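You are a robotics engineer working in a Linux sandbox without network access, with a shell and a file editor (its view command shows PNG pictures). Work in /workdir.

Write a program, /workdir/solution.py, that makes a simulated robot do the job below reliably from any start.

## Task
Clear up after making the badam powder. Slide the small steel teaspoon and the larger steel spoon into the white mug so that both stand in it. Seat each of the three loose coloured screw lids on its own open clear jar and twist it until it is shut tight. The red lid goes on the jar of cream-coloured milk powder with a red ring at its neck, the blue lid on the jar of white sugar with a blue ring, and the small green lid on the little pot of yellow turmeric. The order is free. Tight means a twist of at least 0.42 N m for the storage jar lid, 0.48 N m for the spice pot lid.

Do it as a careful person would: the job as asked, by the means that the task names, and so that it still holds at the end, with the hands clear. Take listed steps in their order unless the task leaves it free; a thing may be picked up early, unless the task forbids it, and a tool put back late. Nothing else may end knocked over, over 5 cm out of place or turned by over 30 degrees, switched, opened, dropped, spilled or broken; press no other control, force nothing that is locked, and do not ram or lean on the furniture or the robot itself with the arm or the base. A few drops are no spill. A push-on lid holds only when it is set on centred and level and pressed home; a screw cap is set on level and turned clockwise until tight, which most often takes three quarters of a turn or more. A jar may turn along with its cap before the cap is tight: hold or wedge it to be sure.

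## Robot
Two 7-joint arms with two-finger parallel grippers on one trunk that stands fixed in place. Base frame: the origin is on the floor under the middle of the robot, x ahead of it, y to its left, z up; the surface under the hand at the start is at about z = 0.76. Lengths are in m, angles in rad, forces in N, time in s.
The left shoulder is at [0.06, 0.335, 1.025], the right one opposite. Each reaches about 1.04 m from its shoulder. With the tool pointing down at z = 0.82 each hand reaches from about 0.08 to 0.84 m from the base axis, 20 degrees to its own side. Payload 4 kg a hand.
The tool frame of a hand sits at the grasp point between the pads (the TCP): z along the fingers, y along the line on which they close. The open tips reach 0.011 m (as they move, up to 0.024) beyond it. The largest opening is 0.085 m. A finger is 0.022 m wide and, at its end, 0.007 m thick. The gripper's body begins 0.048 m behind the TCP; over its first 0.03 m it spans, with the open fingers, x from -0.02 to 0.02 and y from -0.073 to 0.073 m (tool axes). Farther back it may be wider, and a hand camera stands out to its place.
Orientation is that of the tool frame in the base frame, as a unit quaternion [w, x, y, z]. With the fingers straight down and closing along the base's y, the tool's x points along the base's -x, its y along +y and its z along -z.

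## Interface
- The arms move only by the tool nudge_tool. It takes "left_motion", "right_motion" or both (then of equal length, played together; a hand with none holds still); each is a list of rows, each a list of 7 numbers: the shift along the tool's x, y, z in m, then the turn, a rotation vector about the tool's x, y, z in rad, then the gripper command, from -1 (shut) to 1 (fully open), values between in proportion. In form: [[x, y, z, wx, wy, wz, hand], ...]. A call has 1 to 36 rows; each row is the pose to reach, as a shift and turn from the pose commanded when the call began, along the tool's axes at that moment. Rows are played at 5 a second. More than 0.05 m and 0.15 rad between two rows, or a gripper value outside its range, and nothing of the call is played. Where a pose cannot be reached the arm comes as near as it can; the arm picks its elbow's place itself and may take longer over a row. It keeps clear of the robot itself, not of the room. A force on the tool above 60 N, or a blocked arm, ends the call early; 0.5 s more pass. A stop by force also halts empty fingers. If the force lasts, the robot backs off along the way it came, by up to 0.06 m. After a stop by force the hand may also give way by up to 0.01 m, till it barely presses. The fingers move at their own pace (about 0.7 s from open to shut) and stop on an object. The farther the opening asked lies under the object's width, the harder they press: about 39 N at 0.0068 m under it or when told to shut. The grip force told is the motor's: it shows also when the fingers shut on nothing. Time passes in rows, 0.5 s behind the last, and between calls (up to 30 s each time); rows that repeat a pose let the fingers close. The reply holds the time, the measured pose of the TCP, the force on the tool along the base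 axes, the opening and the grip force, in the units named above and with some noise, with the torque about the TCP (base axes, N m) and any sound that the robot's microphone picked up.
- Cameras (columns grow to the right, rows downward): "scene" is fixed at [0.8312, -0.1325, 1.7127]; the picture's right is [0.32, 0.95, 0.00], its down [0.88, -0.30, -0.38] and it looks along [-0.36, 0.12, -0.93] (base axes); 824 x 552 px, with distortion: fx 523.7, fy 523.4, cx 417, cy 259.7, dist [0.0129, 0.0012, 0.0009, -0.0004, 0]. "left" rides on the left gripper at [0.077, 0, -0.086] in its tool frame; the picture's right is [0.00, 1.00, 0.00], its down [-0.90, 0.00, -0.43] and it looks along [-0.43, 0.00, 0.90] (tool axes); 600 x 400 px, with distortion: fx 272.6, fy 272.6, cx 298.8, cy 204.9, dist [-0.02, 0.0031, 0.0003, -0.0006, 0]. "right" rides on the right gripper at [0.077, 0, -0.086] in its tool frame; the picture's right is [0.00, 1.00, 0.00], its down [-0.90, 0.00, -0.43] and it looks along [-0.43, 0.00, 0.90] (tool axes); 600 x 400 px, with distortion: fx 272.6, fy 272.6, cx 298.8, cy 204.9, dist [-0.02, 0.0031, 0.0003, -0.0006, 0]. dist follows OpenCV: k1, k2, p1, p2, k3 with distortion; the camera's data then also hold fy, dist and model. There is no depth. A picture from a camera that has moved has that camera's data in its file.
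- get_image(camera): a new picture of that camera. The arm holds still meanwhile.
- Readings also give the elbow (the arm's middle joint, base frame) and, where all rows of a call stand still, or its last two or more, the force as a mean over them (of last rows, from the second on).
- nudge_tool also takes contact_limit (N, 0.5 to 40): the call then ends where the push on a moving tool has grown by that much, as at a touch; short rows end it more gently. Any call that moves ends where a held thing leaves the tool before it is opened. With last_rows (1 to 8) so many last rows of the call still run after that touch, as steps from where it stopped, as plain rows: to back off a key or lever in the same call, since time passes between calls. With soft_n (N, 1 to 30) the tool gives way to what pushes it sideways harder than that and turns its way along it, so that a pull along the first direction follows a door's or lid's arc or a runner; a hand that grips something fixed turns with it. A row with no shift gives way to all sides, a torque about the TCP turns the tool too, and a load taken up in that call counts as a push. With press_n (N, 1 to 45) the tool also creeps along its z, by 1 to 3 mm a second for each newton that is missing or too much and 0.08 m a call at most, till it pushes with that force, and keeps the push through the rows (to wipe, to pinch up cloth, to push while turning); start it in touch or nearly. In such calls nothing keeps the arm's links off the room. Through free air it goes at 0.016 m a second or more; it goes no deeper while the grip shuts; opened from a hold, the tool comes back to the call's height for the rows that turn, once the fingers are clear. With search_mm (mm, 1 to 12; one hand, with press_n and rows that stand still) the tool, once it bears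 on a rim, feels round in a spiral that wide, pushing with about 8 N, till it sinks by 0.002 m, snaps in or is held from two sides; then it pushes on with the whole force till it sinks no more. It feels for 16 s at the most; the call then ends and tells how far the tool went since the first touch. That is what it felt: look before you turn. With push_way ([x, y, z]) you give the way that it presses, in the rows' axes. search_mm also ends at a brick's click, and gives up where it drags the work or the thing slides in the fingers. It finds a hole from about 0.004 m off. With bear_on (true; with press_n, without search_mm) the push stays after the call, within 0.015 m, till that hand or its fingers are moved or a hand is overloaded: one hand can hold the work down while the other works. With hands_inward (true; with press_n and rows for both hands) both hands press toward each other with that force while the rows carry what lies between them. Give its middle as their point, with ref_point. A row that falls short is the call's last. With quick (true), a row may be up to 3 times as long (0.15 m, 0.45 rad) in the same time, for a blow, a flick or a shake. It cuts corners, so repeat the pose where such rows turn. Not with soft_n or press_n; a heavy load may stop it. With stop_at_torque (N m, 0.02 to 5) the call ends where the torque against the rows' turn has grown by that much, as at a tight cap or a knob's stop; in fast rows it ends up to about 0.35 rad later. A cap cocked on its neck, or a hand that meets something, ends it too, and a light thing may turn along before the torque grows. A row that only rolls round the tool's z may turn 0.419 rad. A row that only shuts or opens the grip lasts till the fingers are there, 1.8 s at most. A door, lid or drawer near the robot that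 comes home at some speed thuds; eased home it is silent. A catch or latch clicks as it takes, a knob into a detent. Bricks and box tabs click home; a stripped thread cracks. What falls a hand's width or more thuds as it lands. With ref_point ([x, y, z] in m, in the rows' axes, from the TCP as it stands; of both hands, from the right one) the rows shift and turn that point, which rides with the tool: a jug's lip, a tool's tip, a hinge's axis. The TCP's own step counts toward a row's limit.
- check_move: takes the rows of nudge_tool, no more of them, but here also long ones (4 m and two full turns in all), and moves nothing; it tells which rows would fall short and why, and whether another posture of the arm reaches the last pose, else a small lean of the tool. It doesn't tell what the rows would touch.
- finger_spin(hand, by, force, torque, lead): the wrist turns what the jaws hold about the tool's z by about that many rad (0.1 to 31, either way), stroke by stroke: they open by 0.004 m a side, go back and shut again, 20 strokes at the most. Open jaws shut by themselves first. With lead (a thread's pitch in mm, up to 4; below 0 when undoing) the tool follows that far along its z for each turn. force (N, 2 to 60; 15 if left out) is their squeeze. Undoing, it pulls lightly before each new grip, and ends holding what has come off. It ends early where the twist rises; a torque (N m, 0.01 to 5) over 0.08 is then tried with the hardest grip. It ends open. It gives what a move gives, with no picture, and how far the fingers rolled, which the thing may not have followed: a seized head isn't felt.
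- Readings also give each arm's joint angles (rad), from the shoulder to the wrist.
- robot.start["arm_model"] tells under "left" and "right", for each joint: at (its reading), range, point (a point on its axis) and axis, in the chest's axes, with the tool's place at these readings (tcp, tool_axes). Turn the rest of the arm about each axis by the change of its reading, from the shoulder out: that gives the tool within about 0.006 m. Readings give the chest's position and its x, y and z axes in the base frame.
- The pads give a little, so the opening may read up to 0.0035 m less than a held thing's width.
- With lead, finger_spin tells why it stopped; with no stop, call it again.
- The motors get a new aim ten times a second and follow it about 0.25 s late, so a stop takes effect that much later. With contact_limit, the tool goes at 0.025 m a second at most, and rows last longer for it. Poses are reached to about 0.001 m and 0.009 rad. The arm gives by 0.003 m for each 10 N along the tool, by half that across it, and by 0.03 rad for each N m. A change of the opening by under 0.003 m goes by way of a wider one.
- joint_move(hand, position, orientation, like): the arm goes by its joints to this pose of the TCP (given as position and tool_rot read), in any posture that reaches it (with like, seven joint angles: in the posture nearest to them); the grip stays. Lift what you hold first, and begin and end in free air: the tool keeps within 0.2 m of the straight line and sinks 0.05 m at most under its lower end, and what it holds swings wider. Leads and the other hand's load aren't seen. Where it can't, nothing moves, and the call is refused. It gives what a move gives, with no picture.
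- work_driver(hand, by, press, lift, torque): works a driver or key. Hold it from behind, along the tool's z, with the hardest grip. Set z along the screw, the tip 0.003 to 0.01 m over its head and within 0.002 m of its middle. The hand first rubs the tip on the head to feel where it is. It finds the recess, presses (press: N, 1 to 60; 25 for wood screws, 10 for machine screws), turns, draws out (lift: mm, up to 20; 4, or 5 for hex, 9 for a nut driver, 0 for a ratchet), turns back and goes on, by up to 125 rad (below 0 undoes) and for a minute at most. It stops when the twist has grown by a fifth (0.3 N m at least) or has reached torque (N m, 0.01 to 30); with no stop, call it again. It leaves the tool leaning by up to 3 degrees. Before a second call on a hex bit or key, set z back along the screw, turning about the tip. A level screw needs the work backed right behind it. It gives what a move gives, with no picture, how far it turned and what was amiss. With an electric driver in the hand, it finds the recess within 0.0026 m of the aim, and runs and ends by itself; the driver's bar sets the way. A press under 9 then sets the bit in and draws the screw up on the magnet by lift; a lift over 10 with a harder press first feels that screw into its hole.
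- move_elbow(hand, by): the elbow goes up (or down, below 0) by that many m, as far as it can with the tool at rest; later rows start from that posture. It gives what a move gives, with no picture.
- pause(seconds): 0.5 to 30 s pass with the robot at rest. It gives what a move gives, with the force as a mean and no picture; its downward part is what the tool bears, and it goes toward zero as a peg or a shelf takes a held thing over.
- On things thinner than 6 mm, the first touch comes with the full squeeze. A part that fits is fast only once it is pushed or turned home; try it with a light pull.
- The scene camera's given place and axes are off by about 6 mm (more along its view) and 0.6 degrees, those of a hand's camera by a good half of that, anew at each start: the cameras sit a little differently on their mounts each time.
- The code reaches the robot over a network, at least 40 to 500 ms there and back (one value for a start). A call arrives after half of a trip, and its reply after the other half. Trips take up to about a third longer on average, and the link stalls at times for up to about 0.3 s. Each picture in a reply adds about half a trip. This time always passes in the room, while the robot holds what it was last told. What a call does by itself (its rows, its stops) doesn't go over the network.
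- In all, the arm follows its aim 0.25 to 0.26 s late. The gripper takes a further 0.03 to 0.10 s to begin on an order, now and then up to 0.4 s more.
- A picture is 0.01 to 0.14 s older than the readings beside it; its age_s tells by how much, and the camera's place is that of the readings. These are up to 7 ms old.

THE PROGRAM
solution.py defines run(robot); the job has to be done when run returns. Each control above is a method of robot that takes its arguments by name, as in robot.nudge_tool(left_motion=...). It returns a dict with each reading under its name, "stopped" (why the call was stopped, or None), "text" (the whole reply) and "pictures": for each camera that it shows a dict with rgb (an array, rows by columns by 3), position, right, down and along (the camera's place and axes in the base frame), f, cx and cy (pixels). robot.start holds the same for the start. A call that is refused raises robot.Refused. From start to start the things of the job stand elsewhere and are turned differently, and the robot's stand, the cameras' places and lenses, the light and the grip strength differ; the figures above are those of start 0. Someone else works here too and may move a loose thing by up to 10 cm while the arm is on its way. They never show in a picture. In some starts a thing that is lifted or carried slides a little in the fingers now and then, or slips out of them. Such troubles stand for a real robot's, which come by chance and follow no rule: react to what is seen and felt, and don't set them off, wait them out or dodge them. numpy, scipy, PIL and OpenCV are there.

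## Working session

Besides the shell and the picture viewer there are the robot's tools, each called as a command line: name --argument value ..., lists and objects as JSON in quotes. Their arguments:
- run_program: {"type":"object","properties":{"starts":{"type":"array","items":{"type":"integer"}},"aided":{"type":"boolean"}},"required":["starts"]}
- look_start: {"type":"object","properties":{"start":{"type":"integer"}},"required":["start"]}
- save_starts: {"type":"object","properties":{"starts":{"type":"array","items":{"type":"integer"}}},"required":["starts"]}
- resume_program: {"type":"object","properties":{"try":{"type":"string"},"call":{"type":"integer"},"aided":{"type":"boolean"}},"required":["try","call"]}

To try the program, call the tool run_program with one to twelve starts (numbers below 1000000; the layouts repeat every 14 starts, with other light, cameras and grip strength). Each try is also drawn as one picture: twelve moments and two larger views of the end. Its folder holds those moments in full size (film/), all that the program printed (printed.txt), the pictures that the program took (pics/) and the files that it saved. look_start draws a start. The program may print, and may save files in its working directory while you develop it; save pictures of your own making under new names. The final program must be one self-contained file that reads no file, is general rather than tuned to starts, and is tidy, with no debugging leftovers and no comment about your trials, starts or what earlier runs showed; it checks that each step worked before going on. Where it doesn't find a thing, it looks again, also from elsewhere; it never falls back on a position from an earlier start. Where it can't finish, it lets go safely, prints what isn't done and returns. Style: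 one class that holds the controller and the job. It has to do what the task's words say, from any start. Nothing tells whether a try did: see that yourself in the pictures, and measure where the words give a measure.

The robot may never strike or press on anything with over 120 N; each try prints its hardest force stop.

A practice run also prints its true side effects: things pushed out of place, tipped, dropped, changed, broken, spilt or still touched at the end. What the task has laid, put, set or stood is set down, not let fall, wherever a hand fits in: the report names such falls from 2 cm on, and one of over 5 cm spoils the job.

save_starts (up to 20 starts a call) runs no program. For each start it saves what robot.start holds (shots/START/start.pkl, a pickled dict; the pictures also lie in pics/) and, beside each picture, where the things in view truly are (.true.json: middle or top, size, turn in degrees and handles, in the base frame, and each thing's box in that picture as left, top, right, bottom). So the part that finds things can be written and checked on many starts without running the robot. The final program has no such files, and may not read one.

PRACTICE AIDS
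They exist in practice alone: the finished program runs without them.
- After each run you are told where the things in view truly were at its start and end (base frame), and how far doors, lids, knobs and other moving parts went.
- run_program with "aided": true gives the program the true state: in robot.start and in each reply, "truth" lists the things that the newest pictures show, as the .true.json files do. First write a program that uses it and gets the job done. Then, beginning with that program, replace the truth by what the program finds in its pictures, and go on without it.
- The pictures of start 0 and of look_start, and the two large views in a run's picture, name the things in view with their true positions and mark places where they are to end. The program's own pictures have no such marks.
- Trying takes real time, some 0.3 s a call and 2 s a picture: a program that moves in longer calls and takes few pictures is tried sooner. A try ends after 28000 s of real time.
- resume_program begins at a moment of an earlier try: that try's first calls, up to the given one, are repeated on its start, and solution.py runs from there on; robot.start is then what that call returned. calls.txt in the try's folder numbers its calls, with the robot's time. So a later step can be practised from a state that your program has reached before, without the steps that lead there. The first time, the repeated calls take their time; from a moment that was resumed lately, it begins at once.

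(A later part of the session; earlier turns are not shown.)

```bash
cd /workdir && sed -n 1,420p src/d_job.py
```

```text
    # ------------------------------------------------------------- any thing

    def still_there(self, hand, name):
        """Look at a thing from a hand; False if it lies too far off for the plan that is in hand."""
        before = self.place[name]
        self.find(hand, name)
        return not self.differ(self.place[name], before)

    def reach_for(self, name, make_plan, hover):
        """Bring an open hand to hover over a thing, planning anew whenever the thing has moved."""
        for _ in range(5):
            plan = make_plan(name)
            if not plan:
                raise RuntimeError(f"no way was found to handle the {name}")
            self.park(OTHER[plan.hand])
            self.withdraw(plan.hand)
            self.opening[plan.hand] = FULL_OPEN
            self.travel(plan.hand, plan.q[0])
            low = shifted(plan.path[1], UP * hover)
            self.move(plan.hand, (plan.path[0] + low) / 2, rest=1)
            if self.still_there(plan.hand, name):
                self.move(plan.hand, low, step=0.03, rest=2)
                if self.still_there(plan.hand, name):
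                    return plan
        raise RuntimeError(f"the {name} does not stay in place")

    def holds(self, hand, thinnest):
        return self.state[hand + "_opening"] > thinnest and self.state[hand + "_grasp_force"] > 5

    def put_back(self, hand):
        """Set what a hand still carries down where it was taken from, and open the fingers."""
        load = self.load.pop(hand, None)
        if load and self.holds(hand, load.thinnest):
            here = self.pose(hand, load.taken[3])
            if here[2] < load.lifted[2]:
                self.move(hand, at_height(here, load.lifted[2]), step=0.02)
            if load.posture is not None:
                self.travel(hand, load.posture, load.balls)
            self.move(hand, load.lifted, shifted(load.taken, UP * 0.03), step=0.03)
            self.move(hand, shifted(load.taken, -UP * 0.008), contact_limit=3)
        if self.state[hand + "_grasp_force"] > 2 or self.opening[hand] == SHUT:
            self.set_grip(hand, load.opening if load else min(FULL_OPEN, self.state[hand + "_opening"] + 0.02))

    # ------------------------------------------------------------------ lids

    @staticmethod
    def lid_on_tool(jar, pitch):
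        """Where the middle of a lid's top lies, in tool axes, when it is gripped at a pitch."""
        grip = pinch_pose(UP * 0.0015, 0.0, pitch, 2 * jar.lid_radius)
        return (UP * LID_HEIGHT - grip[:3]) @ attitude(0.0, pitch)

    def seat_point(self, colour):
        """The middle of a lid's top when it sits on its jar."""
        return np.r_[self.place[colour + " jar"], TABLE + JARS[colour].rim + SEATED]

    def plan_capping(self, hand, colour, pitches, holding=False):
        """How a hand fetches a lid, shows its jar to the camera, seats the lid and turns one stroke.

        A far jar takes a leaning hand and shorter strokes.
        """
        jar, seat = JARS[colour], self.seat_point(colour)
        fetching = not holding and colour not in self.capped
        options = []
        for pitch, sweep, middle in itertools.product(pitches, (2.7, 1.8, 1.3), (0.0, -0.5, 0.5)):
            on_tool = self.lid_on_tool(jar, pitch)
            yaw = self.heading(hand, seat) + middle + sweep / 2
            view = pose_for(np.r_[(seat - 0.074 * level(yaw))[:2], TABLE + CARRY], yaw, pitch, on_tool)
            stroke = [pose_for(seat, yaw - sweep * share, pitch, on_tool) for share in (0, 0.5, 1)]
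            if colour in self.capped:
                lead = [shifted(stroke[0], UP * 0.11)]
            else:
                lead = [view, pose_for(seat + UP * 0.02, yaw, pitch + jar.tilt, on_tool)]
            for pick_turn in (0.0, -0.6, 0.6, -1.2, 1.2, -1.9, -2.6) if fetching else (0.0,):
                fetch = []
                if fetching:
                    lid = np.r_[self.place[colour + " lid"], TABLE + LID_HEIGHT]
                    grip = pose_for(lid, yaw + pick_turn, pitch, on_tool)
                    fetch = [at_height(grip, TRANSIT), grip, at_height(grip, view[2])]
                options.append(Record(cost=4 * pitch + 0.5 * (2.7 - sweep) + 0.4 * abs(middle) + 0.15 * abs(pick_turn),
                                      path=fetch + lead + stroke + [shifted(stroke[-1], UP * 0.02)],
                                      view=view, yaw=yaw, pitch=pitch, sweep=sweep))
        plan = self.plan(hand, options, hand_shape(jar.opening), [colour + " lid", colour + " jar"], holding)
        if plan:
            plan.hold = self.plan_hold(colour, plan)
        return plan if plan and plan.hold else None

    def plan_hold(self, colour, capping):
        """How the free hand comes in from the side and pinches the jar under the capping hand."""
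        jar, hand = JARS[colour], OTHER[capping.hand]
        axis = np.r_[self.place[colour + " jar"], TABLE + jar.hold_height]
        options = []
        swings = (0, -0.08, 0.08, -0.16, 0.16, -0.26, 0.26, -0.4, 0.4, -0.6, 0.6)
        for swing, steep, lane, far in itertools.product(swings, (0.0, 0.25), (0.0, -0.035, 0.035), (0.2, 0.15)):
            yaw, pitch = self.heading(hand, axis) + swing, jar.hold_pitch
            legs = [(far, lane, TRANSIT - axis[2], 0.95 - steep), (0.115, lane, 0.075, 1.15 - steep),
                    (0.075, 0.6 * lane, 0.012, pitch - 0.1 - steep / 2), (0.045, 0.0, 0.0, pitch),
                    (jar.hold_short, 0.0, 0.0, pitch)]
            path = [np.r_[axis - short * level(yaw) + side * level(yaw + np.pi / 2) + rise * UP, yaw, lean]
                    for short, side, rise, lean in legs]
            options.append(Record(cost=1.5 * abs(swing) + steep + 10 * abs(lane) - 8 * (far - 0.2), path=path))
        stroke = capping.q[capping.marks[-4]:capping.marks[-2] + 1]
        capper = self.balls(capping.hand, stroke, hand_shape(2 * jar.lid_radius))
        return self.plan(hand, options, hand_shape(jar.opening), [colour + " jar", colour + " lid"], other=capper)

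    def plan_lid(self, name):
        """The better hand's plan for a lid, with an upright hand if either can do it so."""
        colour = name.split()[0]
        for pitches in ((0.0,), (0.1, 0.2), (0.3, 0.4, 0.5)):
            plans = [plan for plan in (self.plan_capping(hand, colour, pitches) for hand in OTHER) if plan]
            if plans:
                return min(plans, key=lambda plan: plan.cost + plan.hold.cost)
        return None

    def grip_lid(self, hand, name, yaw, pitch):
        """From just above, lower the fingers round a lid on the table or on its jar and shut them.

        Returns the pose of the grip.
        """
        jar = JARS[name.split()[0]]
        self.opening[hand] = jar.opening
        for _ in range(5):
            top = np.r_[self.place[name], TABLE + self.circle(name).height]
            grip = pose_for(top, yaw, pitch, self.lid_on_tool(jar, pitch))
            self.settle(hand, shifted(grip, UP * 0.02))
            self.move(hand, grip, contact_limit=3)
            if self.measured(hand)[0][2] < grip[2] + 0.004:
                self.set_grip(hand, SHUT)
                if self.holds(hand, 2 * jar.lid_radius - 0.006):
                    return grip
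                self.set_grip(hand, jar.opening)
            self.move(hand, shifted(grip, UP * 0.04), step=0.015, rest=2)
            if not self.still_there(hand, name):
                break
        raise RuntimeError(f"the fingers did not get hold of the {name.split()[0]} lid")

    def lift_lid(self, colour, plan, grip):
        """Raise a lid, gripped at a pose, to the height at which it is carried."""
        jar = JARS[colour]
        load = Record(taken=grip, lifted=at_height(grip, plan.view[2]), opening=jar.opening, posture=None,
                      thinnest=2 * jar.lid_radius - 0.008)
        self.load[plan.hand] = load
        self.place.pop(colour + " lid", None)
        self.capped.discard(colour)
        self.move(plan.hand, shifted(grip, UP * 0.01), load.lifted, step=0.025)

    def hook_lid(self, hand, colour, yaw, on_tool, pitch):
        """Hook the low side of a tilted lid's skirt behind the neck, level the lid and lower it till it touches.

        The skirt draws the jar under the lid's middle on the way. Returns whether the touch was felt.
        """
        jar = JARS[colour]
        skirt = jar.lid_radius - 0.003
        hook = on_tool - np.array([skirt, 0.0, LID_HEIGHT]) @ attitude(0.0, pitch)
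        edge = np.r_[self.place[colour + " jar"], TABLE + jar.rim - 0.0035] - skirt * level(yaw)
        behind = pose_for(edge - 0.005 * level(yaw), yaw, pitch + jar.tilt, hook)
        flat = pose_for(edge + 0.0035 * level(yaw), yaw, pitch, hook)
        self.settle(hand, shifted(behind, UP * 0.014))
        self.move(hand, behind, shifted(behind, 0.0085 * level(yaw)), flat, step=0.0025, turn=0.03, rest=1)
        return self.move(hand, shifted(flat, -UP * 0.015), contact_limit=3)

    def seated(self, colour, plan):
        """Whether the lid in a hand is as low as its jar's neck lets it go; if so, it is pressed home."""
        on_tool, _ = self.find_held_lid(plan.hand, colour, plan.pitch)
        position, axes = self.measured(plan.hand)
        top = position + axes @ on_tool
        if top[2] > self.seat_point(colour)[2] + 0.0035:
            return False
        self.move(plan.hand, self.pose(plan.hand), rest=2, **self.pressing(plan.hand, 6))
        self.place[colour + " jar"] = top[:2]
        self.capped.add(colour)
        self.load.pop(plan.hand, None)
        return True

    def seat_lid(self, colour, plan):
        """Set the held lid level on its jar's neck. Returns the plan that it came to use."""
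        hand, name = plan.hand, colour + " jar"
        for _ in range(7):
            self.move(hand, at_height(self.pose(hand), plan.view[2]), step=0.02)
            self.move(hand, plan.view, step=0.03, rest=3)
            if not self.holds(hand, self.load[hand].thinnest):
                raise RuntimeError(f"the {colour} lid has left the fingers")
            if not self.still_there(hand, name):
                plan = self.plan_capping(hand, colour, (plan.pitch,), holding=True)
                if not plan:
                    raise RuntimeError(f"the {name} has moved out of this hand's reach")
                continue
            touched = self.hook_lid(hand, colour, plan.yaw, *self.find_held_lid(hand, colour, plan.pitch))
            if touched and self.seated(colour, plan):
                return plan
        raise RuntimeError(f"the {colour} lid does not seat on its jar")

    def pressing(self, hand, force):
        """Arguments of a move that keeps a push straight down."""
        return dict(press_n=force, push_way=(-UP @ self.aim[hand][1]).tolist())

    def hold_jar(self, colour, plan):
        """Pinch the jar with the free hand; if it is too wide for that, set the open fingertips against it."""
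        jar = JARS[colour]
        plan.hold = self.plan_hold(colour, plan) or plan.hold
        hand, path = plan.hold.hand, plan.hold.path
        self.opening[hand] = jar.opening
        self.travel(hand, plan.hold.q[0])
        self.way_in[hand] = path
        self.move(hand, *path[:3], step=0.03)
        self.settle(hand, path[3])
        self.move(hand, path[4], contact_limit=3)
        if np.linalg.norm(self.measured(hand)[0] - path[4][:3]) > 0.014:
            raise RuntimeError(f"the fingers do not get round the {colour} jar")
        if not jar.wedged:
            self.set_grip(hand, SHUT)
            if not self.holds(hand, 2 * jar.radius - 0.007):
                raise RuntimeError(f"the fingers get no hold on the {colour} jar")

    def wedge(self, colour, plan, force):
        """Draw a wide jar by its lid into the V between the other hand's fingertips, until it bears with a force."""
        outward = level(plan.hold.path[-1][3])
        for _ in range(5 * JARS[colour].wedged):
            pushes = [np.dot(self.state[hand + "_wrist_force"], outward) for hand in (plan.hand, plan.hold.hand)]
            missing = force - (pushes[0] - pushes[1]) / 2
            if abs(missing) < 1.2:
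                break
            step = np.clip(missing * GIVE, -0.008, 0.008)
            self.move(plan.hand, shifted(self.pose(plan.hand), -step * outward), step=0.003, rest=2)

    def centre_jar(self, colour, plan):
        """Wedge a wide jar lightly, and shift it sideways for as long as it bears on one fingertip alone."""
        left = level(plan.hold.path[-1][3] + np.pi / 2)
        for _ in range(4 * JARS[colour].wedged):
            self.wedge(colour, plan, 5)
            skew = self.state[plan.hold.hand + "_wrist_torque"][2]
            if abs(skew) < 0.14:
                break
            self.move(plan.hand, shifted(self.pose(plan.hand), -0.003 * np.sign(skew) * left), rest=2)

    def twist(self, colour, plan):
        """The torque with which a hand turns a lid clockwise about its middle."""
        lever = self.aim[plan.hand][1] @ self.lid_on_tool(JARS[colour], plan.pitch)
        torque, force = (self.state[f"{plan.hand}_wrist_{kind}"] for kind in ("torque", "force"))
        return torque[2] - np.cross(lever, force)[2]

    def turning(self, colour, plan, turns):
        """Poses that turn a hand clockwise, from where it is aimed, round the middle of the lid in it."""
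        here, on_tool = self.pose(plan.hand), self.lid_on_tool(JARS[colour], plan.pitch)
        middle = here[:3] + attitude(*here[3:]) @ on_tool
        return [pose_for(middle, here[3] - turn, here[4], on_tool) for turn in turns]

    def regrip_lid(self, colour, plan, yaw):
        """Let go of a lid on its jar, turn to a yaw over it and take it again."""
        hand, name = plan.hand, colour + " jar"
        self.wedge(colour, plan, 0)
        self.set_grip(hand, JARS[colour].opening)
        self.move(hand, shifted(self.pose(hand), UP * 0.028), step=0.015)
        now = self.pose(hand, plan.yaw - plan.sweep / 2)[3]
        self.move(hand, *self.turning(colour, plan, np.linspace(0, now - yaw, 7)), turn=0.145, rest=2)
        self.find(hand, name)
        self.grip_lid(hand, name, yaw, plan.pitch)

    def screw_lid(self, colour, plan):
        """Turn the seated lid clockwise, stroke by stroke, until it binds and can be made tight."""
        for _ in range(int(3 * np.pi / plan.sweep) + 1):
            self.centre_jar(colour, plan)
            arc = self.turning(colour, plan, np.arange(0.1, plan.sweep + 0.01, 0.1))
            binds = self.move(plan.hand, *arc, stop_at_torque=0.17, **self.pressing(plan.hand, 5))
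            if binds and self.tighten_lid(colour, plan):
                return
            self.regrip_lid(colour, plan, plan.yaw)
        raise RuntimeError(f"the {colour} lid turns without binding")

    def tighten_lid(self, colour, plan):
        """Turn on in small steps until the measured twist is safely above what counts as tight.

        For this the fingers close along the line of the other hand, where they bear a push best.
        Returns False if the lid turns out to run freely still.
        """
        hand, tight = plan.hand, JARS[colour].tight
        middle = plan.yaw - plan.sweep / 2
        across = middle + wrap(2 * (plan.hold.path[-1][3] - middle) + np.pi) / 2
        self.regrip_lid(colour, plan, np.clip(across + 0.2, plan.yaw - plan.sweep + 0.6, plan.yaw))
        twists, turned = [0.0], 0.0
        while turned < (0.9 if max(twists) > 0.2 else 0.45):
            self.wedge(colour, plan, 11)
            more = np.clip((tight + 0.14 - twists[-1]) / 2.4, 0.035, 0.12)
            self.move(hand, *self.turning(colour, plan, [more]), turn=0.045, rest=2)
            twists.append(self.twist(colour, plan))
            turned += more
            if twists[-1] > tight + 0.14 or np.mean(twists[-3:]) > tight + 0.07:
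                return True
        if max(twists) > 0.3:
            raise RuntimeError(f"the {colour} lid or its jar slips before it is tight")
        return False

    def release_jar(self, colour, plan):
        """Ease the forces between the hands, then take them off one after the other."""
        hand, holder = plan.hand, plan.hold.hand
        self.wedge(colour, plan, 0)
        self.set_grip(holder, JARS[colour].opening)
        self.move(holder, plan.hold.path[3], step=0.005)
        self.set_grip(hand, JARS[colour].opening)
        self.park(holder)
        self.move(hand, shifted(self.pose(hand), UP * 0.04), step=0.015, rest=2)

    def close_jar(self, colour):
        """Take a lid where it lies, on the table or on its jar, seat it if need be, and screw it tight."""
        on_jar = colour in self.capped
        name = colour + (" jar" if on_jar else " lid")
        plan = self.reach_for(name, self.plan_lid, hover=0.045)
        grip = self.grip_lid(plan.hand, name, plan.path[1][3], plan.pitch)
        if not (on_jar and self.seated(colour, plan)):
            self.lift_lid(colour, plan, grip)
            plan = self.seat_lid(colour, plan)
        self.hold_jar(colour, plan)
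        try:
            self.screw_lid(colour, plan)
        finally:
            self.release_jar(colour, plan)
        self.done.add(colour)

    # ---------------------------------------------------------------- spoons

    def spoon_grip(self, name, along, lean, askew):
        """The pose that pinches a spoon's handle on the table, the camera on the side of the handle's end."""
        x, y, yaw = self.place[name]
        point = np.array([x, y, TABLE]) + (along - SPOONS[name].length / 2) * level(yaw)
        return pinch_pose(point, yaw + np.pi + askew, lean, SPOON_OPENING)

    @staticmethod
    def spoon_on_tool(name, along, lean):
        """The tip of a held spoon in tool axes, and balls that cover the spoon."""
        spoon = SPOONS[name]
        line = np.array([[along - spoon.length * share, 0, 0.011] for share in (1, 0.85, 0.7, 0.35, 0)])
        line = (line - pinch_pose(np.zeros(3), 0.0, lean, SPOON_OPENING)[:3]) @ attitude(0.0, lean)
        return line[0], np.c_[line, [0.008, spoon.width / 2, 0.01, 0.008, 0.008]]

    def standing_path(self, name, tip, yaw, pitch):
        """Poses that show the mug to the camera and bring a spoon's tip over its mouth and to its floor."""
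        middle, side = np.r_[self.place["mug"], TABLE], SPOONS[name].side * level(yaw + np.pi / 2)
        points = [middle + side / 2 + UP * CARRY, middle + side / 2 + UP * (MUG.rim + 0.015),
                  middle + side - 0.014 * level(yaw) + UP * MUG.floor]
        view = at_height(np.r_[middle - 0.16 * level(yaw), yaw, 0.8], pose_for(points[0], yaw, 0.8, tip)[2] + 0.01)
        return [view] + [pose_for(point, yaw, pitch, tip) for point in points]

    def plan_standing(self, hand, name, along, lean):
        tip, balls = self.spoon_on_tool(name, along, lean)
        options = []
        for swing, slant in itertools.product((0, -0.25, 0.25, -0.5, 0.5, -0.8, 0.8), (0.3, 0.18, 0.42)):
            yaw, pitch = self.heading(hand, self.place["mug"]) + swing, np.pi / 2 - slant + lean
            path = self.standing_path(name, tip, yaw, pitch)
            path.append(shifted(path[-1], -0.04 * attitude(yaw, pitch)[:, 2]))
            options.append(Record(cost=abs(swing) + 3 * abs(slant - 0.3), path=path, tip=tip))
        return self.plan(hand, options, hand_shape(0.02, balls), ["mug"])

    def plan_spoon(self, name):
        """A grip on a spoon, by either hand, with which it can also be stood in the mug."""
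        best = None
        for lean, hand in itertools.product((0.0, -0.15, 0.15, -0.3, 0.3, -0.45, 0.45), OTHER):
            if best and best.cost < 6 * abs(lean) + 0.8:
                break
            options = []
            for (rank, along), askew in itertools.product(enumerate(SPOONS[name].grips),
                                                          (0.0, -0.2, 0.2, -0.4, 0.4, -0.6, 0.6)):
                grip = self.spoon_grip(name, along, lean, askew)
                options.append(Record(cost=6 * abs(lean) + 0.4 * rank + 3 * abs(askew), along=along, lean=lean,
                                      askew=askew, path=[at_height(grip, TRANSIT + 0.02), grip]))
            plan = self.plan(hand, options, hand_shape(SPOON_OPENING), [name])
            standing = plan and self.plan_standing(hand, name, plan.along, lean)
            if standing:
                plan.cost += standing.cost
                best = plan if not best or plan.cost < best.cost else best
        return best

    def pinch_spoon(self, name, plan):
        """Feel the fingertips down onto the table on both sides of a spoon's handle and ease them shut.

        Returns the pose of the grip.
        """
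        hand, grip = plan.hand, self.spoon_grip(name, plan.along, plan.lean, plan.askew)
        self.set_grip(hand, SPOON_OPENING + 0.015 * abs(plan.askew))
        self.settle(hand, shifted(grip, UP * 0.02))
        self.move(hand, shifted(grip, -UP * 0.008), contact_limit=2)
        if self.measured(hand)[0][2] > grip[2] + 0.003:
            raise RuntimeError(f"the fingers did not get down beside the {name}")
        for spare in (0.008, 0.003, -0.001, -0.005):
            self.set_grip(hand, SPOONS[name].handle + spare)
        return grip

    def draw_aside(self, name, plan, grip):
        """Draw a badly pinched spoon over the table to where an upright hand has room, and let go of it."""
        hand, spoon = plan.hand, SPOONS[name]
        here = self.pose(hand, grip[3])
        shifts = [np.zeros(3)] + [0.035 * level(way) for way in np.arange(12) * np.pi / 6]
        options = [Record(cost=10 * np.linalg.norm(by), path=[shifted(here, by), shifted(here, by) * [1, 1, 1, 1, 0]])
                   for by in shifts]
        shape = hand_shape(SPOON_OPENING, self.spoon_on_tool(name, plan.along, plan.lean)[1])
        del self.place[name]
        way = self.plan(hand, options, shape, from_here=True, least=-0.005) or options[0]
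        self.move(hand, way.path[0], step=0.005)
        self.set_grip(hand, SPOON_OPENING)
        self.move(hand, at_height(way.path[0], TRANSIT), step=0.025)
        self.place[name] = np.r_[way.path[0][:2] - (spoon.length / 2 - plan.along) * level(here[3])[:2],
                                 wrap(here[3] + np.pi)]

    def take_spoon(self, name):
        """Lift a spoon by the edges of its handle, which only an upright hand holds well."""
        for tries_left in (3, 2, 1, 0):
            plan = self.reach_for(name, self.plan_spoon, hover=0.11)
            hand, grip = plan.hand, self.pinch_spoon(name, plan)
            self.set_grip(hand, SHUT)
            if not tries_left or (not plan.lean and self.holds(hand, 0.8 * SPOONS[name].handle)):
                break
            self.draw_aside(name, plan, grip)
        self.load[hand] = Record(taken=grip, lifted=at_height(grip, plan.path[0][2]), opening=SPOON_OPENING,
                                 posture=None, thinnest=0.0015,
                                 balls=self.spoon_on_tool(name, plan.along, plan.lean)[1])
        del self.place[name]
        self.move(hand, shifted(grip, UP * 0.015), step=0.006)
        if not self.holds(hand, self.load[hand].thinnest):
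            raise RuntimeError(f"the fingers missed the {name}")
        self.move(hand, self.load[hand].lifted, step=0.03)
        self.load[hand].posture = self.joints(hand)
        return plan
```

```bash
cd /workdir && sed -n '421,$p' src/d_job.py
```

```text
    def stand_spoon(self, name):
        plan = self.take_spoon(name)
        hand, load = plan.hand, self.load[plan.hand]
        for _ in range(4):
            standing = self.plan_standing(hand, name, plan.along, plan.lean)
            if not standing:
                raise RuntimeError("this hand cannot reach into the mug")
            self.travel(hand, standing.q[0], load.balls)
            if not self.holds(hand, load.thinnest):
                raise RuntimeError(f"the {name} has left the fingers")
            if not self.still_there(hand, "mug"):
                continue
            view, above, mouth, floor = self.standing_path(name, standing.tip, *standing.path[-1][3:])
            self.move(hand, above, shifted(mouth, UP * 0.01), step=0.03, rest=1)
            self.move(hand, mouth, floor, shifted(floor, -UP * 0.012), contact_limit=2)
            if self.measured(hand)[0][2] < floor[2] + 0.025:
                break
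            self.move(hand, mouth, above, view, step=0.02)
        else:
            raise RuntimeError(f"the {name} does not go into the mug")
        del self.load[hand]
        self.set_grip(hand, SPOON_OPENING)
        self.move(hand, self.pose(hand), rest=2)
        self.withdraw(hand, ["mug"])
        self.done.add(name)

    # --------------------------------------------------------- the whole job

    def let_go(self):
        """Put down or release whatever the hands hold, and bring them clear, the one at a jar's side first."""
        hands = sorted(OTHER, key=lambda hand: -abs(self.pose(hand)[4]))
        for step, hand in itertools.product((self.put_back, self.park), hands):
            try:
                step(hand)
            except RuntimeError as trouble:
                print(f"While clearing the hands: {trouble}.")

    def attempt(self, job):
        if len(self.calibrated) < len(OTHER):
            self.calibrate()
        needed = (job + " jar", job + " lid") if job in JARS else (job, "mug")
        lost = [name for name in needed if name in self.missing()]
        if lost:
            raise RuntimeError(f"the {lost[0]} is nowhere to be seen")
        (self.close_jar if job in JARS else self.stand_spoon)(job)

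    def work(self):
        """Take the jobs in turn, with a fresh look before each and at the end."""
        tries = dict.fromkeys(JOBS, 0)
        self.let_go()
        for _ in range(TRIES * len(JOBS)):
            try:
                self.survey()
                pending = [job for job in JOBS if job not in self.done and tries[job] < TRIES]
                if not pending:
                    break
                job = min(pending, key=tries.get)
                tries[job] += 1
                self.attempt(job)
            except RuntimeError as trouble:
                print(f"Setback: {trouble}.")
            self.let_go()
        for job in JOBS:
            if job not in self.done:
                print(f"Not done: the {job} " + ("lid is not tight." if job in JARS else "is not in the mug."))


def run(robot):
    ClearUp(robot).work()
```

```bash
cd /workdir && ls runs | tail -30; ls runs/023_start108; cat dev/logged.py; cat dev/seg.sh dev/show.sh dev/picof.py dev/offline.py dev/resume.py dev/build.sh
```

```text
017_start0
018_start0
019_start0
020_start0
020_start3
021_start4
022_start1
022_start10
022_start11
022_start12
022_start13
022_start14
022_start2
022_start5
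022_start6
022_start7
022_start8
022_start9
023_start100
023_start101
023_start102
023_start103
023_start104
023_start105
023_start106
023_start107
023_start108
023_start109
023_start110
023_start111
calls.txt
dbg.txt
film
film.png
log.pkl
pics
printed.txt
solution.py


import pickle, builtins, time
np.set_printoptions(precision=4, suppress=True, linewidth=200)
_f = open('dbg.txt', 'w')
def dbg(*a):
    _f.write(' '.join(map(str, a)) + '\n'); _f.flush()
def print(*a):
    dbg('PRINT', *a); builtins.print(*a)

class Logged(ClearUp):
    def __init__(self, robot):
        self.n = 0; self.npic = 0; self.log = []; self.true = {}; self.focus = []; self.tag = ''
        super().__init__(robot); self.take_truth(robot.start)
    def take_truth(self, r):
        T = r.get('truth') or []
        for kind, nm in (('storage jar', 'jar'), ('storage jar lid', 'lid')):
            L = sorted([t for t in T if t['name'] == kind and 'centre' in t], key=lambda t: t['centre'][1])
            for t in L:
                known = [c for c in ('red', 'blue') if f'{c} {nm}' in self.true]
                c = None
                if len(L) == 2: c = ('red', 'blue')[L.index(t)]
                elif len(known) == 2: c = min(known, key=lambda c: np.linalg.norm(np.array(self.true[f'{c} {nm}']['centre']) - t['centre']))
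                else: c = 'red' if t['centre'][1] < 0.1 else 'blue'
                self.true[f'{c} {nm}'] = t
        for t in T:
            n = {'spice pot': 'green jar', 'spice pot lid': 'green lid', 'spoon': 'spoon', 'teaspoon': 'teaspoon'}.get(t['name'])
            if n and 'centre' in t: self.true[n] = t
            if t['name'] == 'mug' and 'top' in t: self.true['mug'] = dict(t, centre=t['top'], tilt=0)
    def command(self, name, **k):
        try:
            stopped = super().command(name, **k)
        except RuntimeError as e:
            dbg('REFUSED', name, e); raise
        self.n += 1; r = self.state; self.take_truth(r)
        h = k.get('hand') or ('left' if 'left_motion' in k else 'right')
        p = np.array(r[h + '_position']); R = self.measured(h)[1]
        yaw = np.arctan2(R[0, 1], -R[1, 1]); pitch = np.arctan2(R[2, 0], -R[2, 2])
        ex = {a: b for a, b in k.items() if a in ('contact_limit', 'press_n', 'stop_at_torque')}
        line = f"[{self.n}] {r['clock']:.1f} {name[:5]} {h[0]} p={p} y={yaw:.2f} pi={pitch:.2f} F={r[h+'_wrist_force']} T={r[h+'_wrist_torque']} o={r[h+'_opening']} g={r[h+'_grasp_force']} {ex or ''}"
        o = OTHER[h]
        if o in self.way_in: line += f" oF={r[o+'_wrist_force']} oT={r[o+'_wrist_torque'][2]} oo={r[o+'_opening']}"
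        if name == 'joint_move': line += f" dq={np.abs(np.array(k['like'])-self.joints(h)).max():.2f}"
        for n in self.focus:
            t = self.true.get(n)
            if t: line += f" | {n} {t['centre']} y{t['yaw']} t{t['tilt']}" + (f" in{((np.array(t['centre'])-p)@R*1000).round(0)}" if h in self.load and 'jar' not in n and n != 'mug' else '')
        if stopped: line += ' stop' if 'asked' in stopped else ' STOP ' + stopped[:140]
        snd = [l for l in r['text'].split('\n') if 'sound' in l.lower() or 'heard' in l.lower()]
        dbg(line, *snd)
        self.log.append((self.n, name, {a: b for a, b in k.items() if 'motion' not in a}, {a: b for a, b in r.items() if a != 'pictures'}))
        return stopped
    def look(self, cam):
        class R:
            def get_image(_, camera):
                r = real.get_image(camera=camera); self.take_truth(r); return r
        real = self.robot; self.robot = R()
        try: v = super().look(cam)
        finally: self.robot = real
        self.n += 1; self.npic += 1
        dbg(f'[{self.n}] picture {cam}')
        self.log.append((self.n, 'get_image', dict(camera=cam), dict(true=dict(self.true), state={a: b for a, b in self.state.items() if a not in ('pictures', 'truth')}, place=dict(self.place), mount=self.mount[cam].copy(), capped=set(self.capped))))
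        return v
    def err(self, n, p):
        t = self.true.get(n.replace('jar', 'lid') if n.split()[0] in self.capped else n) or self.true.get(n.replace('ring', 'jar').replace('top', 'lid'))
        if p is None: return 'NONE'
        if not t: return f'{p}'
        return f"{((p[:2] - t['centre'][:2]) * 1000).round(1)}" + (f" a{np.degrees(wrap(p[2] - np.radians(t['yaw']))):.0f}" if n in SPOONS else '')
    def spot(self, view, name, middle, reach, whole=False):
        SC.clear(); p = super().spot(view, name, middle, reach, whole)
        dbg('     spot', name, reach, 'err', self.err(name, p), 'scores', np.round(SC, 2)); return p
    def find_held_lid(self, hand, colour, pitch):
        SC.clear(); on, p = super().find_held_lid(hand, colour, pitch); pos, ax = self.measured(hand); t = self.true.get(colour + ' lid')
        dbg('     held', (on * 1000).round(1), round(p, 3), np.round(SC, 2), 'top', pos + ax @ on, 'err', t and ((pos + ax @ on - t['centre'] - UP * 0.0075) * 1000).round(1)); return on, p
    def calibrate_hand(self, hand):
        super().calibrate_hand(hand); n = self.calibrated[hand]; dbg('     mount', hand, (self.mount[hand] * 1000).round(1), n, self.err(n, self.place[n]))
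    def close_jar(self, c):
        self.focus = [c + ' lid', c + ' jar']; dbg('=== jar', c); super().close_jar(c); dbg('=== DONE', c)
    def stand_spoon(self, n):
        self.focus = [n, 'mug']; dbg('=== spoon', n); super().stand_spoon(n); dbg('=== DONE', n)
    def reach_for(self, *a, **k):
        p = super().reach_for(*a, **k); dbg('     plan', {a: np.round(b, 3) for a, b in vars(p).items() if a in ('yaw', 'pitch', 'sweep', 'lean', 'askew', 'along', 'gap', 'cost')}, p.hand); return p
    def work(self):
        try: super().work()
        finally: pickle.dump(self.log, open('log.pkl', 'wb')); dbg('cpu', time.process_time())
SC = []
def _wrapf(f, i):
    def g(*a, **k):
        r = f(*a, **k); SC.append(float(r[i])); return r
    return g
match_circle, match_spoon, fit_circle = _wrapf(match_circle, 0), _wrapf(match_spoon, 0), _wrapf(fit_circle, 1)

def run(robot):
    Logged(robot).work()
#!/bin/bash
# usage: seg.sh run 'start regex' 'end regex' [width]
awk "/$2/{f=1} f{print} /$3/{if(f)exit}" /workdir/runs/$1/dbg.txt | sed -E "s/np.float64//g; s/, /,/g; s/ T=\[[^,]*,[^,]*,/ T=[/; s/nudge/n/; s/(red|blue|green) (lid|jar) \[/[/g; s/'contact_limit': /cl/; s/'stop_at_torque': /st/; s/'press_n': /pn/; s/\.0 t/ t/g; s/ +/ /g; s/([^0-9])0\./\1./g; s/ oo=[.0-9]*//" | cut -c1-${4:-200}
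#!/bin/bash
# usage: show.sh run from to
awk -v a=$2 -v b=$3 '/^\[[0-9]+\]/{n=substr($1,2)+0} n>=a && n<=b' /workdir/runs/$1/dbg.txt | sed -E "s/np.float64//g; s/, /,/g; s/'contact_limit': /cl/; s/'stop_at_torque': /st/; s/'press_n': /pn/; s/nudge/n/; s/(red|blue|green) (lid|jar) \[/\2[/g; s/\.0 t/ t/g; s/ +/ /g; s/0\./\./g" | cut -c1-${4:-230}
import sys, glob, re
def picof(run, n):
    calls = [int(m.group(1)) for l in open(f'/workdir/runs/{run}/dbg.txt') for m in [re.match(r'\[(\d+)\] picture', l)] if m]
    pics = sorted(p for p in glob.glob(f'/workdir/runs/{run}/pics/*.png') if '/000_' not in p)
    return pics[calls.index(n)]
if __name__ == '__main__':
    from mont import mont
    a = sys.argv[1:]
    mont('/tmp/m.png', [picof(x.split(':')[0], int(x.split(':')[1])) for x in a], 2, 1.0)
import sys,json,pickle,time,numpy as np
np.set_printoptions(precision=3,suppress=True,linewidth=170)
src=''.join(open('/workdir/src/'+f).read() for f in ['a_head.py','a_vision.py','b_motion.py','c_see.py','d_job.py'])
exec(compile(src,'sol','exec'))
def truth_places(things):
    P={}; J=sorted({tuple(t['centre'][:2]) for t in things if t['name']=='storage jar'},key=lambda p:p[1]); L=sorted({tuple(t['centre'][:2]) for t in things if t['name']=='storage jar lid'},key=lambda p:p[1])
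    P['red jar'],P['blue jar']=np.array(J[0]),np.array(J[-1]); P['red lid'],P['blue lid']=np.array(L[0]),np.array(L[-1])
    for t in things:
        if t['name']=='spice pot': P['green jar']=np.array(t['centre'][:2])
        if t['name']=='spice pot lid': P['green lid']=np.array(t['centre'][:2])
        if t['name']=='mug' and 'top' in t: P['mug']=np.array(t['top'][:2])
        if t['name'] in SPOONS: P[t['name']]=np.r_[t['centre'][:2],np.radians(t['yaw'])]
    return P
class R:
    class Refused(Exception): pass
def make(s):
    r=R(); r.start=pickle.load(open(f'/workdir/shots/{s}/start.pkl','rb')); c=ClearUp(r); c.state=dict(c.state)
    c.place=truth_places(sum([json.load(open(f'/workdir/shots/{s}/pics/000_{k}.true.json'))['things'] for k in['scene','left','right']],[]))
    for h in OTHER: c.state[h+'_joint angles']=c.park_posture(h)
    return c
def trial(c,verbose=True):
    bad=[]
    for job in ["red","blue","teaspoon","spoon","green"]:
        t=time.time()
        if job in JARS:
            p=c.plan_lid(job+' lid')
            if p:
                hy=wrap(p.hold.path[-1][3]-c.heading(p.hold.hand,p.hold.path[-1]))
                if verbose: print(f'  {job:8} {p.hand:5} cost {p.cost:.2f} gap {p.gap:.3f} pitch {p.pitch} sweep {p.sweep} sw {p.swivel} minj4 {p.q[:,3].min():.2f} | hold cost {p.hold.cost:.2f} gap {p.hold.gap:.3f} swing {hy:.2f} pitch {p.hold.path[-1][4]:.2f} {p.hold.path[0][4]:.2f} sw {p.hold.swivel} maxj4 {p.hold.q[:,3].max():.2f} j6 {p.hold.q[:,5].min():.2f} t {time.time()-t:.1f}')
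                del c.place[job+' lid']; c.done.add(job); c.capped.add(job)
        else:
            p=c.plan_spoon(job)
            if p:
                s=c.plan_standing(p.hand,job,p.along,p.lean)
                if verbose: print(f'  {job:8} {p.hand:5} cost {p.cost:.2f} gap {p.gap:.3f} along {p.along} lean {p.lean} askew {p.askew} j7 {p.q[-1,6]:.2f} | stand cost {s.cost:.2f} gap {s.gap:.3f} swing {s.path[0][3]-c.heading(p.hand,c.place["mug"]):.2f} pitch {s.path[0][4]:.2f} t {time.time()-t:.1f}')
                del c.place[job]; c.done.add(job)
        if not p:
            bad.append(job)
            if verbose: print('  ',job,'NO PLAN',round(time.time()-t,1))
    return bad
if __name__=='__main__':
    for s in map(int,sys.argv[1:]):
        c=make(s); print(s,c.joints('left')); trial(c)


class Resumed(Logged):
    """Logged controller that can start in the middle of a try; places come from the truth."""
    def __init__(self, robot, start):
        if 'arm_model' not in robot.start:
            robot.start['arm_model'] = pickle.load(open(f'/workdir/shots/{start}/start.pkl', 'rb'))['arm_model']
        super().__init__(robot)
    def sync(self):
        self.look('scene')
        for n, t in self.true.items():
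            self.place[n] = np.r_[t['centre'][:2], np.radians(t['yaw'])] if n in SPOONS else np.array(t['centre'][:2])
    def both(self, tag=''):
        s = self.state
        dbg('      ', tag, *[f"{h[0]}: p={np.array(s[h+'_position'])} F={s[h+'_wrist_force']} T={s[h+'_wrist_torque']}" for h in OTHER])
#!/bin/bash
cd /workdir; cat src/a_head.py src/a_vision.py <(printf "\n\n") src/b_motion.py src/c_see.py src/d_job.py "$@" > solution.py; python3 -m py_compile solution.py && echo built $(wc -l < solution.py)
```

```bash
cd /workdir && cat runs/023_start108/printed.txt | cut -c1-200 | head -60; grep -n -i -E "place|survey|===" runs/023_start108/dbg.txt | cut -c1-330 | head -60
```

```text
Setback: no way was found to handle the teaspoon.
Setback: no way was found to handle the spoon.
Setback: no way was found to handle the teaspoon.
Setback: no way was found to handle the spoon.
Setback: no way was found to handle the teaspoon.
Setback: no way was found to handle the spoon.
Setback: no way was found to handle the teaspoon.
Setback: no way was found to handle the spoon.
Setback: no way was found to handle the teaspoon.
Setback: no way was found to handle the spoon.
Setback: no way was found to handle the teaspoon.
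Setback: no way was found to handle the spoon.
Setback: no way was found to handle the teaspoon.
Setback: no way was found to handle the spoon.
Not done: the teaspoon is not in the mug.
Not done: the spoon is not in the mug.
59:=== jar red
126:=== DONE red
143:=== jar blue
208:=== DONE blue
225:=== spoon teaspoon
281:=== spoon spoon
296:=== jar green
355:=== DONE green
372:=== spoon teaspoon
387:=== spoon spoon
402:=== spoon teaspoon
417:=== spoon spoon
432:=== spoon teaspoon
447:=== spoon spoon
462:=== spoon teaspoon
477:=== spoon spoon
492:=== spoon teaspoon
507:=== spoon spoon
522:=== spoon teaspoon
537:=== spoon spoon
```

```bash
cd /workdir && sed -n 208,296p runs/023_start108/dbg.txt | cut -c1-260
```

```text
=== DONE blue
[147] 299.8 nudge l p=[0.6809 0.2568 0.9666] y=-0.88 pi=0.00 F=[0.3, -1.1, 0.1] T=[-0.04, 0.04, -0.02] o=0.0853 g=0.1  | blue lid [0.68, 0.257, 0.879] y16.0 t0 | blue jar [0.68, 0.257, 0.821] y-85.0 t0
[148] 300.9 nudge l p=[0.681  0.2568 0.9903] y=-0.88 pi=0.00 F=[0.3, -0.5, 0.0] T=[0.02, -0.01, 0.0] o=0.0853 g=0.0  | blue lid [0.68, 0.257, 0.879] y16.0 t0 | blue jar [0.68, 0.257, 0.821] y-85.0 t0
[149] 305.0 joint l p=[0.3078 0.4524 1.0597] y=-0.00 pi=0.25 F=[-0.7, -0.8, 0.3] T=[0.02, -0.01, -0.02] o=0.0853 g=0.0  dq=0.01 | blue lid [0.68, 0.257, 0.879] y16.0 t0 | blue jar [0.68, 0.257, 0.821] y-85.0 t0
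[150] picture scene
     spot red ring 0.03 err NONE scores [0.02]
     spot red top 0.03 err [-0.1  0.1] scores [1. 1.]
     spot blue ring 0.03 err NONE scores [-0.06]
     spot blue top 0.03 err [ 0.3 -0.7] scores [1. 1.]
     spot green ring 0.03 err [ 0.  -0.4] scores [0.97 1.  ]
     spot red jar 0.13 err [-0.1  0.1] scores [1. 1.]
     spot blue jar 0.13 err [ 0.3 -0.7] scores [1. 1.]
     spot green jar 0.13 err [ 0.  -0.4] scores [0.97 1.  ]
     spot green lid 0.13 err [ 0.  -0.2] scores [1. 1.]
     spot mug 0.13 err [-0.3 -0.5] scores [1. 1.]
     spot teaspoon 0.13 err [-2. -0.] a2 scores [0.54 0.31 0.65]
     spot spoon 0.13 err [ 0. -1.] a2 scores [0.55 0.31 0.58]
=== spoon teaspoon
[151] 313.7 joint l p=[0.4651 0.054  1.0096] y=2.89 pi=-0.00 F=[0.2, -0.3, 0.1] T=[0.02, -0.02, -0.02] o=0.0853 g=0.1  dq=0.00 | teaspoon [0.516, 0.042, 0.767] y-16.0 t0 | mug [0.914, 0.176, 0.767] y131.0 t0
[152] 314.9 nudge l p=[0.4663 0.0543 0.9526] y=2.89 pi=0.00 F=[0.6, -0.4, -0.1] T=[0.02, -0.02, -0.02] o=0.0853 g=0.2  | teaspoon [0.516, 0.042, 0.767] y-16.0 t0 | mug [0.914, 0.176, 0.767] y131.0 t0
[153] picture left
     spot teaspoon 0.13 err [0. 1.] a-0 scores [0.46 0.31 0.53]
[154] 317.3 nudge l p=[0.4658 0.0545 0.8935] y=2.89 pi=0.00 F=[0.2, 0.1, -0.2] T=[-0.03, 0.02, -0.01] o=0.0853 g=0.0  | teaspoon [0.516, 0.042, 0.767] y-16.0 t0 | mug [0.914, 0.176, 0.767] y131.0 t0
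[155] picture left
     spot teaspoon 0.13 err [ 0. -0.] a1 scores [0.44 0.36 0.51]
     plan {'cost': np.float64(0.221), 'along': np.float64(0.02), 'lean': np.float64(0.0), 'askew': np.float64(0.0), 'gap': np.float64(0.04)} left
[156] 319.4 nudge l p=[0.4659 0.0545 0.8937] y=2.89 pi=0.00 F=[-0.2, -0.3, -0.8] T=[0.0, -0.03, 0.03] o=0.0316 g=0.0  | teaspoon [0.516, 0.042, 0.767] y-16.0 t0 | mug [0.914, 0.176, 0.767] y131.0 t0
[157] 321.3 nudge l p=[0.4679 0.0559 0.8035] y=2.87 pi=0.01 F=[0.3, 0.3, -0.1] T=[0.0, -0.03, 0.0] o=0.0316 g=0.1  | teaspoon [0.469, 0.013, 0.767] y-18.0 t18 | mug [0.914, 0.176, 0.767] y131.0 t0
[158] 323.1 nudge l p=[0.4675 0.0562 0.7835] y=2.87 pi=0.01 F=[1.4, -0.5, 0.7] T=[0.0, 0.04, 0.01] o=0.0316 g=0.1 {'contact_limit': 2} | teaspoon [0.469, 0.013, 0.767] y-18.0 t18 | mug [0.914, 0.176, 0.767] y131.0 t0 stop
[159] 324.0 nudge l p=[0.4677 0.0556 0.7842] y=2.87 pi=0.00 F=[-0.6, -2.4, 2.2] T=[-0.08, -0.01, -0.06] o=0.0167 g=0.1  | teaspoon [0.469, 0.013, 0.767] y-18.0 t18 | mug [0.914, 0.176, 0.767] y131.0 t0
[160] 325.6 nudge l p=[0.4679 0.0567 0.7842] y=2.87 pi=0.00 F=[0.9, -0.7, 3.2] T=[-0.04, 0.03, -0.01] o=0.0105 g=1.1  | teaspoon [0.469, 0.013, 0.767] y-18.0 t18 | mug [0.914, 0.176, 0.767] y131.0 t0
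[161] 327.0 nudge l p=[0.4679 0.0572 0.7842] y=2.87 pi=0.00 F=[0.8, 0.6, 2.2] T=[-0.04, 0.0, 0.02] o=0.0082 g=0.2  | teaspoon [0.469, 0.013, 0.767] y-18.0 t18 | mug [0.914, 0.176, 0.767] y131.0 t0
[162] 328.6 nudge l p=[0.4675 0.0573 0.784 ] y=2.88 pi=0.00 F=[-1.6, 2.6, 3.0] T=[0.0, 0.02, -0.01] o=0.0038 g=0.1  | teaspoon [0.469, 0.013, 0.767] y-18.0 t18 | mug [0.914, 0.176, 0.767] y131.0 t0
[163] 329.7 nudge l p=[0.4677 0.0564 0.7837] y=2.88 pi=0.00 F=[-0.6, -0.5, 3.2] T=[-0.04, 0.0, 0.02] o=0.0 g=22.1  | teaspoon [0.469, 0.013, 0.767] y-18.0 t18 | mug [0.914, 0.176, 0.767] y131.0 t0
[164] 330.5 nudge l p=[0.4677 0.0565 0.7837] y=2.88 pi=0.00 F=[-0.5, 0.1, 3.5] T=[0.01, -0.02, 0.0] o=0.0 g=22.2  | teaspoon [0.469, 0.013, 0.767] y-18.0 t18 | mug [0.914, 0.176, 0.767] y131.0 t0
[165] 331.8 nudge l p=[0.4679 0.0568 0.7834] y=2.88 pi=0.00 F=[0.3, 0.5, 2.7] T=[-0.04, 0.01, 0.04] o=0.0321 g=0.1  | teaspoon [0.469, 0.013, 0.767] y-18.0 t18 | mug [0.914, 0.176, 0.767] y131.0 t0
[166] 334.3 nudge l p=[0.4665 0.0568 0.99  ] y=2.88 pi=0.00 F=[0.2, 0.3, -0.3] T=[0.03, 0.01, 0.0] o=0.0321 g=0.0  | teaspoon [0.469, 0.013, 0.767] y-18.0 t18 | mug [0.914, 0.176, 0.767] y131.0 t0
[167] 335.4 joint l p=[0.4674 0.0562 1.01  ] y=2.88 pi=0.00 F=[0.7, -0.5, 0.0] T=[-0.01, 0.01, -0.01] o=0.0321 g=0.1  dq=0.01 | teaspoon [0.469, 0.013, 0.767] y-18.0 t18 | mug [0.914, 0.176, 0.767] y131.0 t0
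[168] 336.7 nudge l p=[0.4673 0.0565 0.9507] y=2.87 pi=-0.00 F=[0.3, -1.0, 0.3] T=[-0.01, 0.01, 0.03] o=0.0852 g=0.0  | teaspoon [0.469, 0.013, 0.767] y-18.0 t18 | mug [0.914, 0.176, 0.767] y131.0 t0
[169] picture left
     spot teaspoon 0.13 err [-0.3  1. ] a-1 scores [0.61 0.32 0.63]
[170] 339.1 nudge l p=[0.4673 0.057  0.9912] y=2.88 pi=-0.00 F=[-0.5, -0.2, -0.3] T=[0.02, 0.0, 0.01] o=0.0852 g=0.1  | teaspoon [0.469, 0.013, 0.767] y-18.0 t18 | mug [0.914, 0.176, 0.767] y131.0 t0
[171] 340.1 nudge l p=[0.4673 0.0569 0.9915] y=2.88 pi=-0.00 F=[0.1, 1.2, 0.0] T=[-0.02, -0.01, -0.03] o=0.0852 g=0.2  | teaspoon [0.469, 0.013, 0.767] y-18.0 t18 | mug [0.914, 0.176, 0.767] y131.0 t0
[172] 341.2 joint l p=[0.4214 0.0303 1.0102] y=2.81 pi=-0.00 F=[-0.3, 1.1, 0.4] T=[0.03, -0.02, 0.0] o=0.0852 g=0.0  dq=0.03 | teaspoon [0.469, 0.013, 0.767] y-18.0 t18 | mug [0.914, 0.176, 0.767] y131.0 t0
[173] 342.5 nudge l p=[0.4213 0.0307 0.9508] y=2.80 pi=0.01 F=[-0.3, -0.4, -0.2] T=[0.0, 0.02, 0.0] o=0.0852 g=0.0  | teaspoon [0.469, 0.013, 0.767] y-18.0 t18 | mug [0.914, 0.176, 0.767] y131.0 t0
[174] picture left
     spot teaspoon 0.13 err [-1.3  1. ] a-0 scores [0.43 0.3  0.53]
[175] 344.9 nudge l p=[0.4211 0.0303 0.8926] y=2.80 pi=0.00 F=[-0.4, 0.2, 0.0] T=[-0.04, 0.01, -0.03] o=0.0852 g=0.1  | teaspoon [0.469, 0.013, 0.767] y-18.0 t18 | mug [0.914, 0.176, 0.767] y131.0 t0
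[176] picture left
     spot teaspoon 0.13 err [121.7 106. ] a-144 scores [0.39 0.24 0.36]
[177] 348.3 nudge l p=[0.4213 0.0303 0.9331] y=2.80 pi=0.00 F=[-1.4, 0.3, -0.7] T=[-0.01, 0.0, -0.01] o=0.0852 g=0.1  | teaspoon [0.469, 0.013, 0.767] y-18.0 t18 | mug [0.914, 0.176, 0.767] y131.0 t0
[178] 349.5 nudge l p=[0.4213 0.031  0.991 ] y=2.80 pi=0.00 F=[0.2, -0.3, -0.3] T=[0.0, -0.03, 0.01] o=0.0852 g=0.1  | teaspoon [0.469, 0.013, 0.767] y-18.0 t18 | mug [0.914, 0.176, 0.767] y131.0 t0
[179] 358.2 joint l p=[0.6384 0.1366 1.0098] y=-0.29 pi=0.15 F=[0.2, -0.4, -0.4] T=[-0.01, -0.01, 0.01] o=0.0852 g=0.0  dq=0.02 | teaspoon [0.469, 0.013, 0.767] y-18.0 t18 | mug [0.914, 0.176, 0.767] y131.0 t0
[180] 359.5 nudge l p=[0.6386 0.1357 0.9519] y=-0.29 pi=0.15 F=[0.2, -0.8, -0.8] T=[-0.02, -0.01, 0.01] o=0.0852 g=0.1  | teaspoon [0.469, 0.013, 0.767] y-18.0 t18 | mug [0.914, 0.176, 0.767] y131.0 t0
[181] picture left
     spot teaspoon 0.13 err [ -3.3 136. ] a17 scores [0.41 0.39 0.43]
PRINT Setback: no way was found to handle the teaspoon.
[182] 362.6 nudge l p=[0.6334 0.1376 0.9919] y=-0.29 pi=0.15 F=[-0.6, 0.4, 0.6] T=[-0.01, 0.0, 0.03] o=0.0852 g=0.0  | teaspoon [0.469, 0.013, 0.767] y-18.0 t18 | mug [0.914, 0.176, 0.767] y131.0 t0
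[183] 363.7 nudge l p=[0.6335 0.1376 0.9914] y=-0.29 pi=0.15 F=[-0.2, 0.4, -0.8] T=[-0.01, -0.02, 0.04] o=0.0852 g=0.0  | teaspoon [0.469, 0.013, 0.767] y-18.0 t18 | mug [0.914, 0.176, 0.767] y131.0 t0
[184] 367.2 joint l p=[0.3076 0.4528 1.0599] y=0.00 pi=0.25 F=[0.2, 1.0, -0.2] T=[-0.01, 0.01, 0.0] o=0.0852 g=0.0  dq=0.00 | teaspoon [0.469, 0.013, 0.767] y-18.0 t18 | mug [0.914, 0.176, 0.767] y131.0 t0
[185] picture scene
     spot red ring 0.03 err NONE scores [0.03]
     spot red top 0.03 err [-0.  0.] scores [1. 1.]
     spot blue ring 0.03 err NONE scores [-0.06]
     spot blue top 0.03 err [ 0.3 -0.7] scores [1. 1.]
     spot green ring 0.03 err [ 0.  -0.4] scores [0.98 1.  ]
     spot red jar 0.13 err [-0.  0.] scores [1. 1.]
     spot blue jar 0.13 err [ 0.3 -0.7] scores [1. 1.]
     spot green jar 0.13 err [ 0.  -0.4] scores [0.98 1.  ]
     spot green lid 0.13 err [ 0.  -0.2] scores [1. 1.]
     spot mug 0.13 err [-0.3 -0.5] scores [1. 1.]
     spot teaspoon 0.13 err NONE scores [0.28]
     spot spoon 0.13 err [-1. -1.] a1 scores [0.54 0.31 0.57]
=== spoon spoon
PRINT Setback: no way was found to handle the spoon.
[186] picture scene
     spot red ring 0.03 err NONE scores [0.03]
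     spot red top 0.03 err [-0.1  0.1] scores [1. 1.]
     spot blue ring 0.03 err NONE scores [-0.06]
     spot blue top 0.03 err [ 0.2 -0.7] scores [1. 1.]
     spot green ring 0.03 err [ 0.1 -0.4] scores [0.98 1.  ]
     spot red jar 0.13 err [-0.1  0.1] scores [1. 1.]
     spot blue jar 0.13 err [ 0.2 -0.7] scores [1. 1.]
     spot green jar 0.13 err [ 0.1 -0.4] scores [0.98 1.  ]
     spot green lid 0.13 err [ 0.  -0.2] scores [1. 1.]
     spot mug 0.13 err [-0.3 -0.5] scores [1. 1.]
     spot teaspoon 0.13 err NONE scores [0.28]
     spot spoon 0.13 err [-2. -2.] a1 scores [0.54 0.31 0.59]
=== jar green
```

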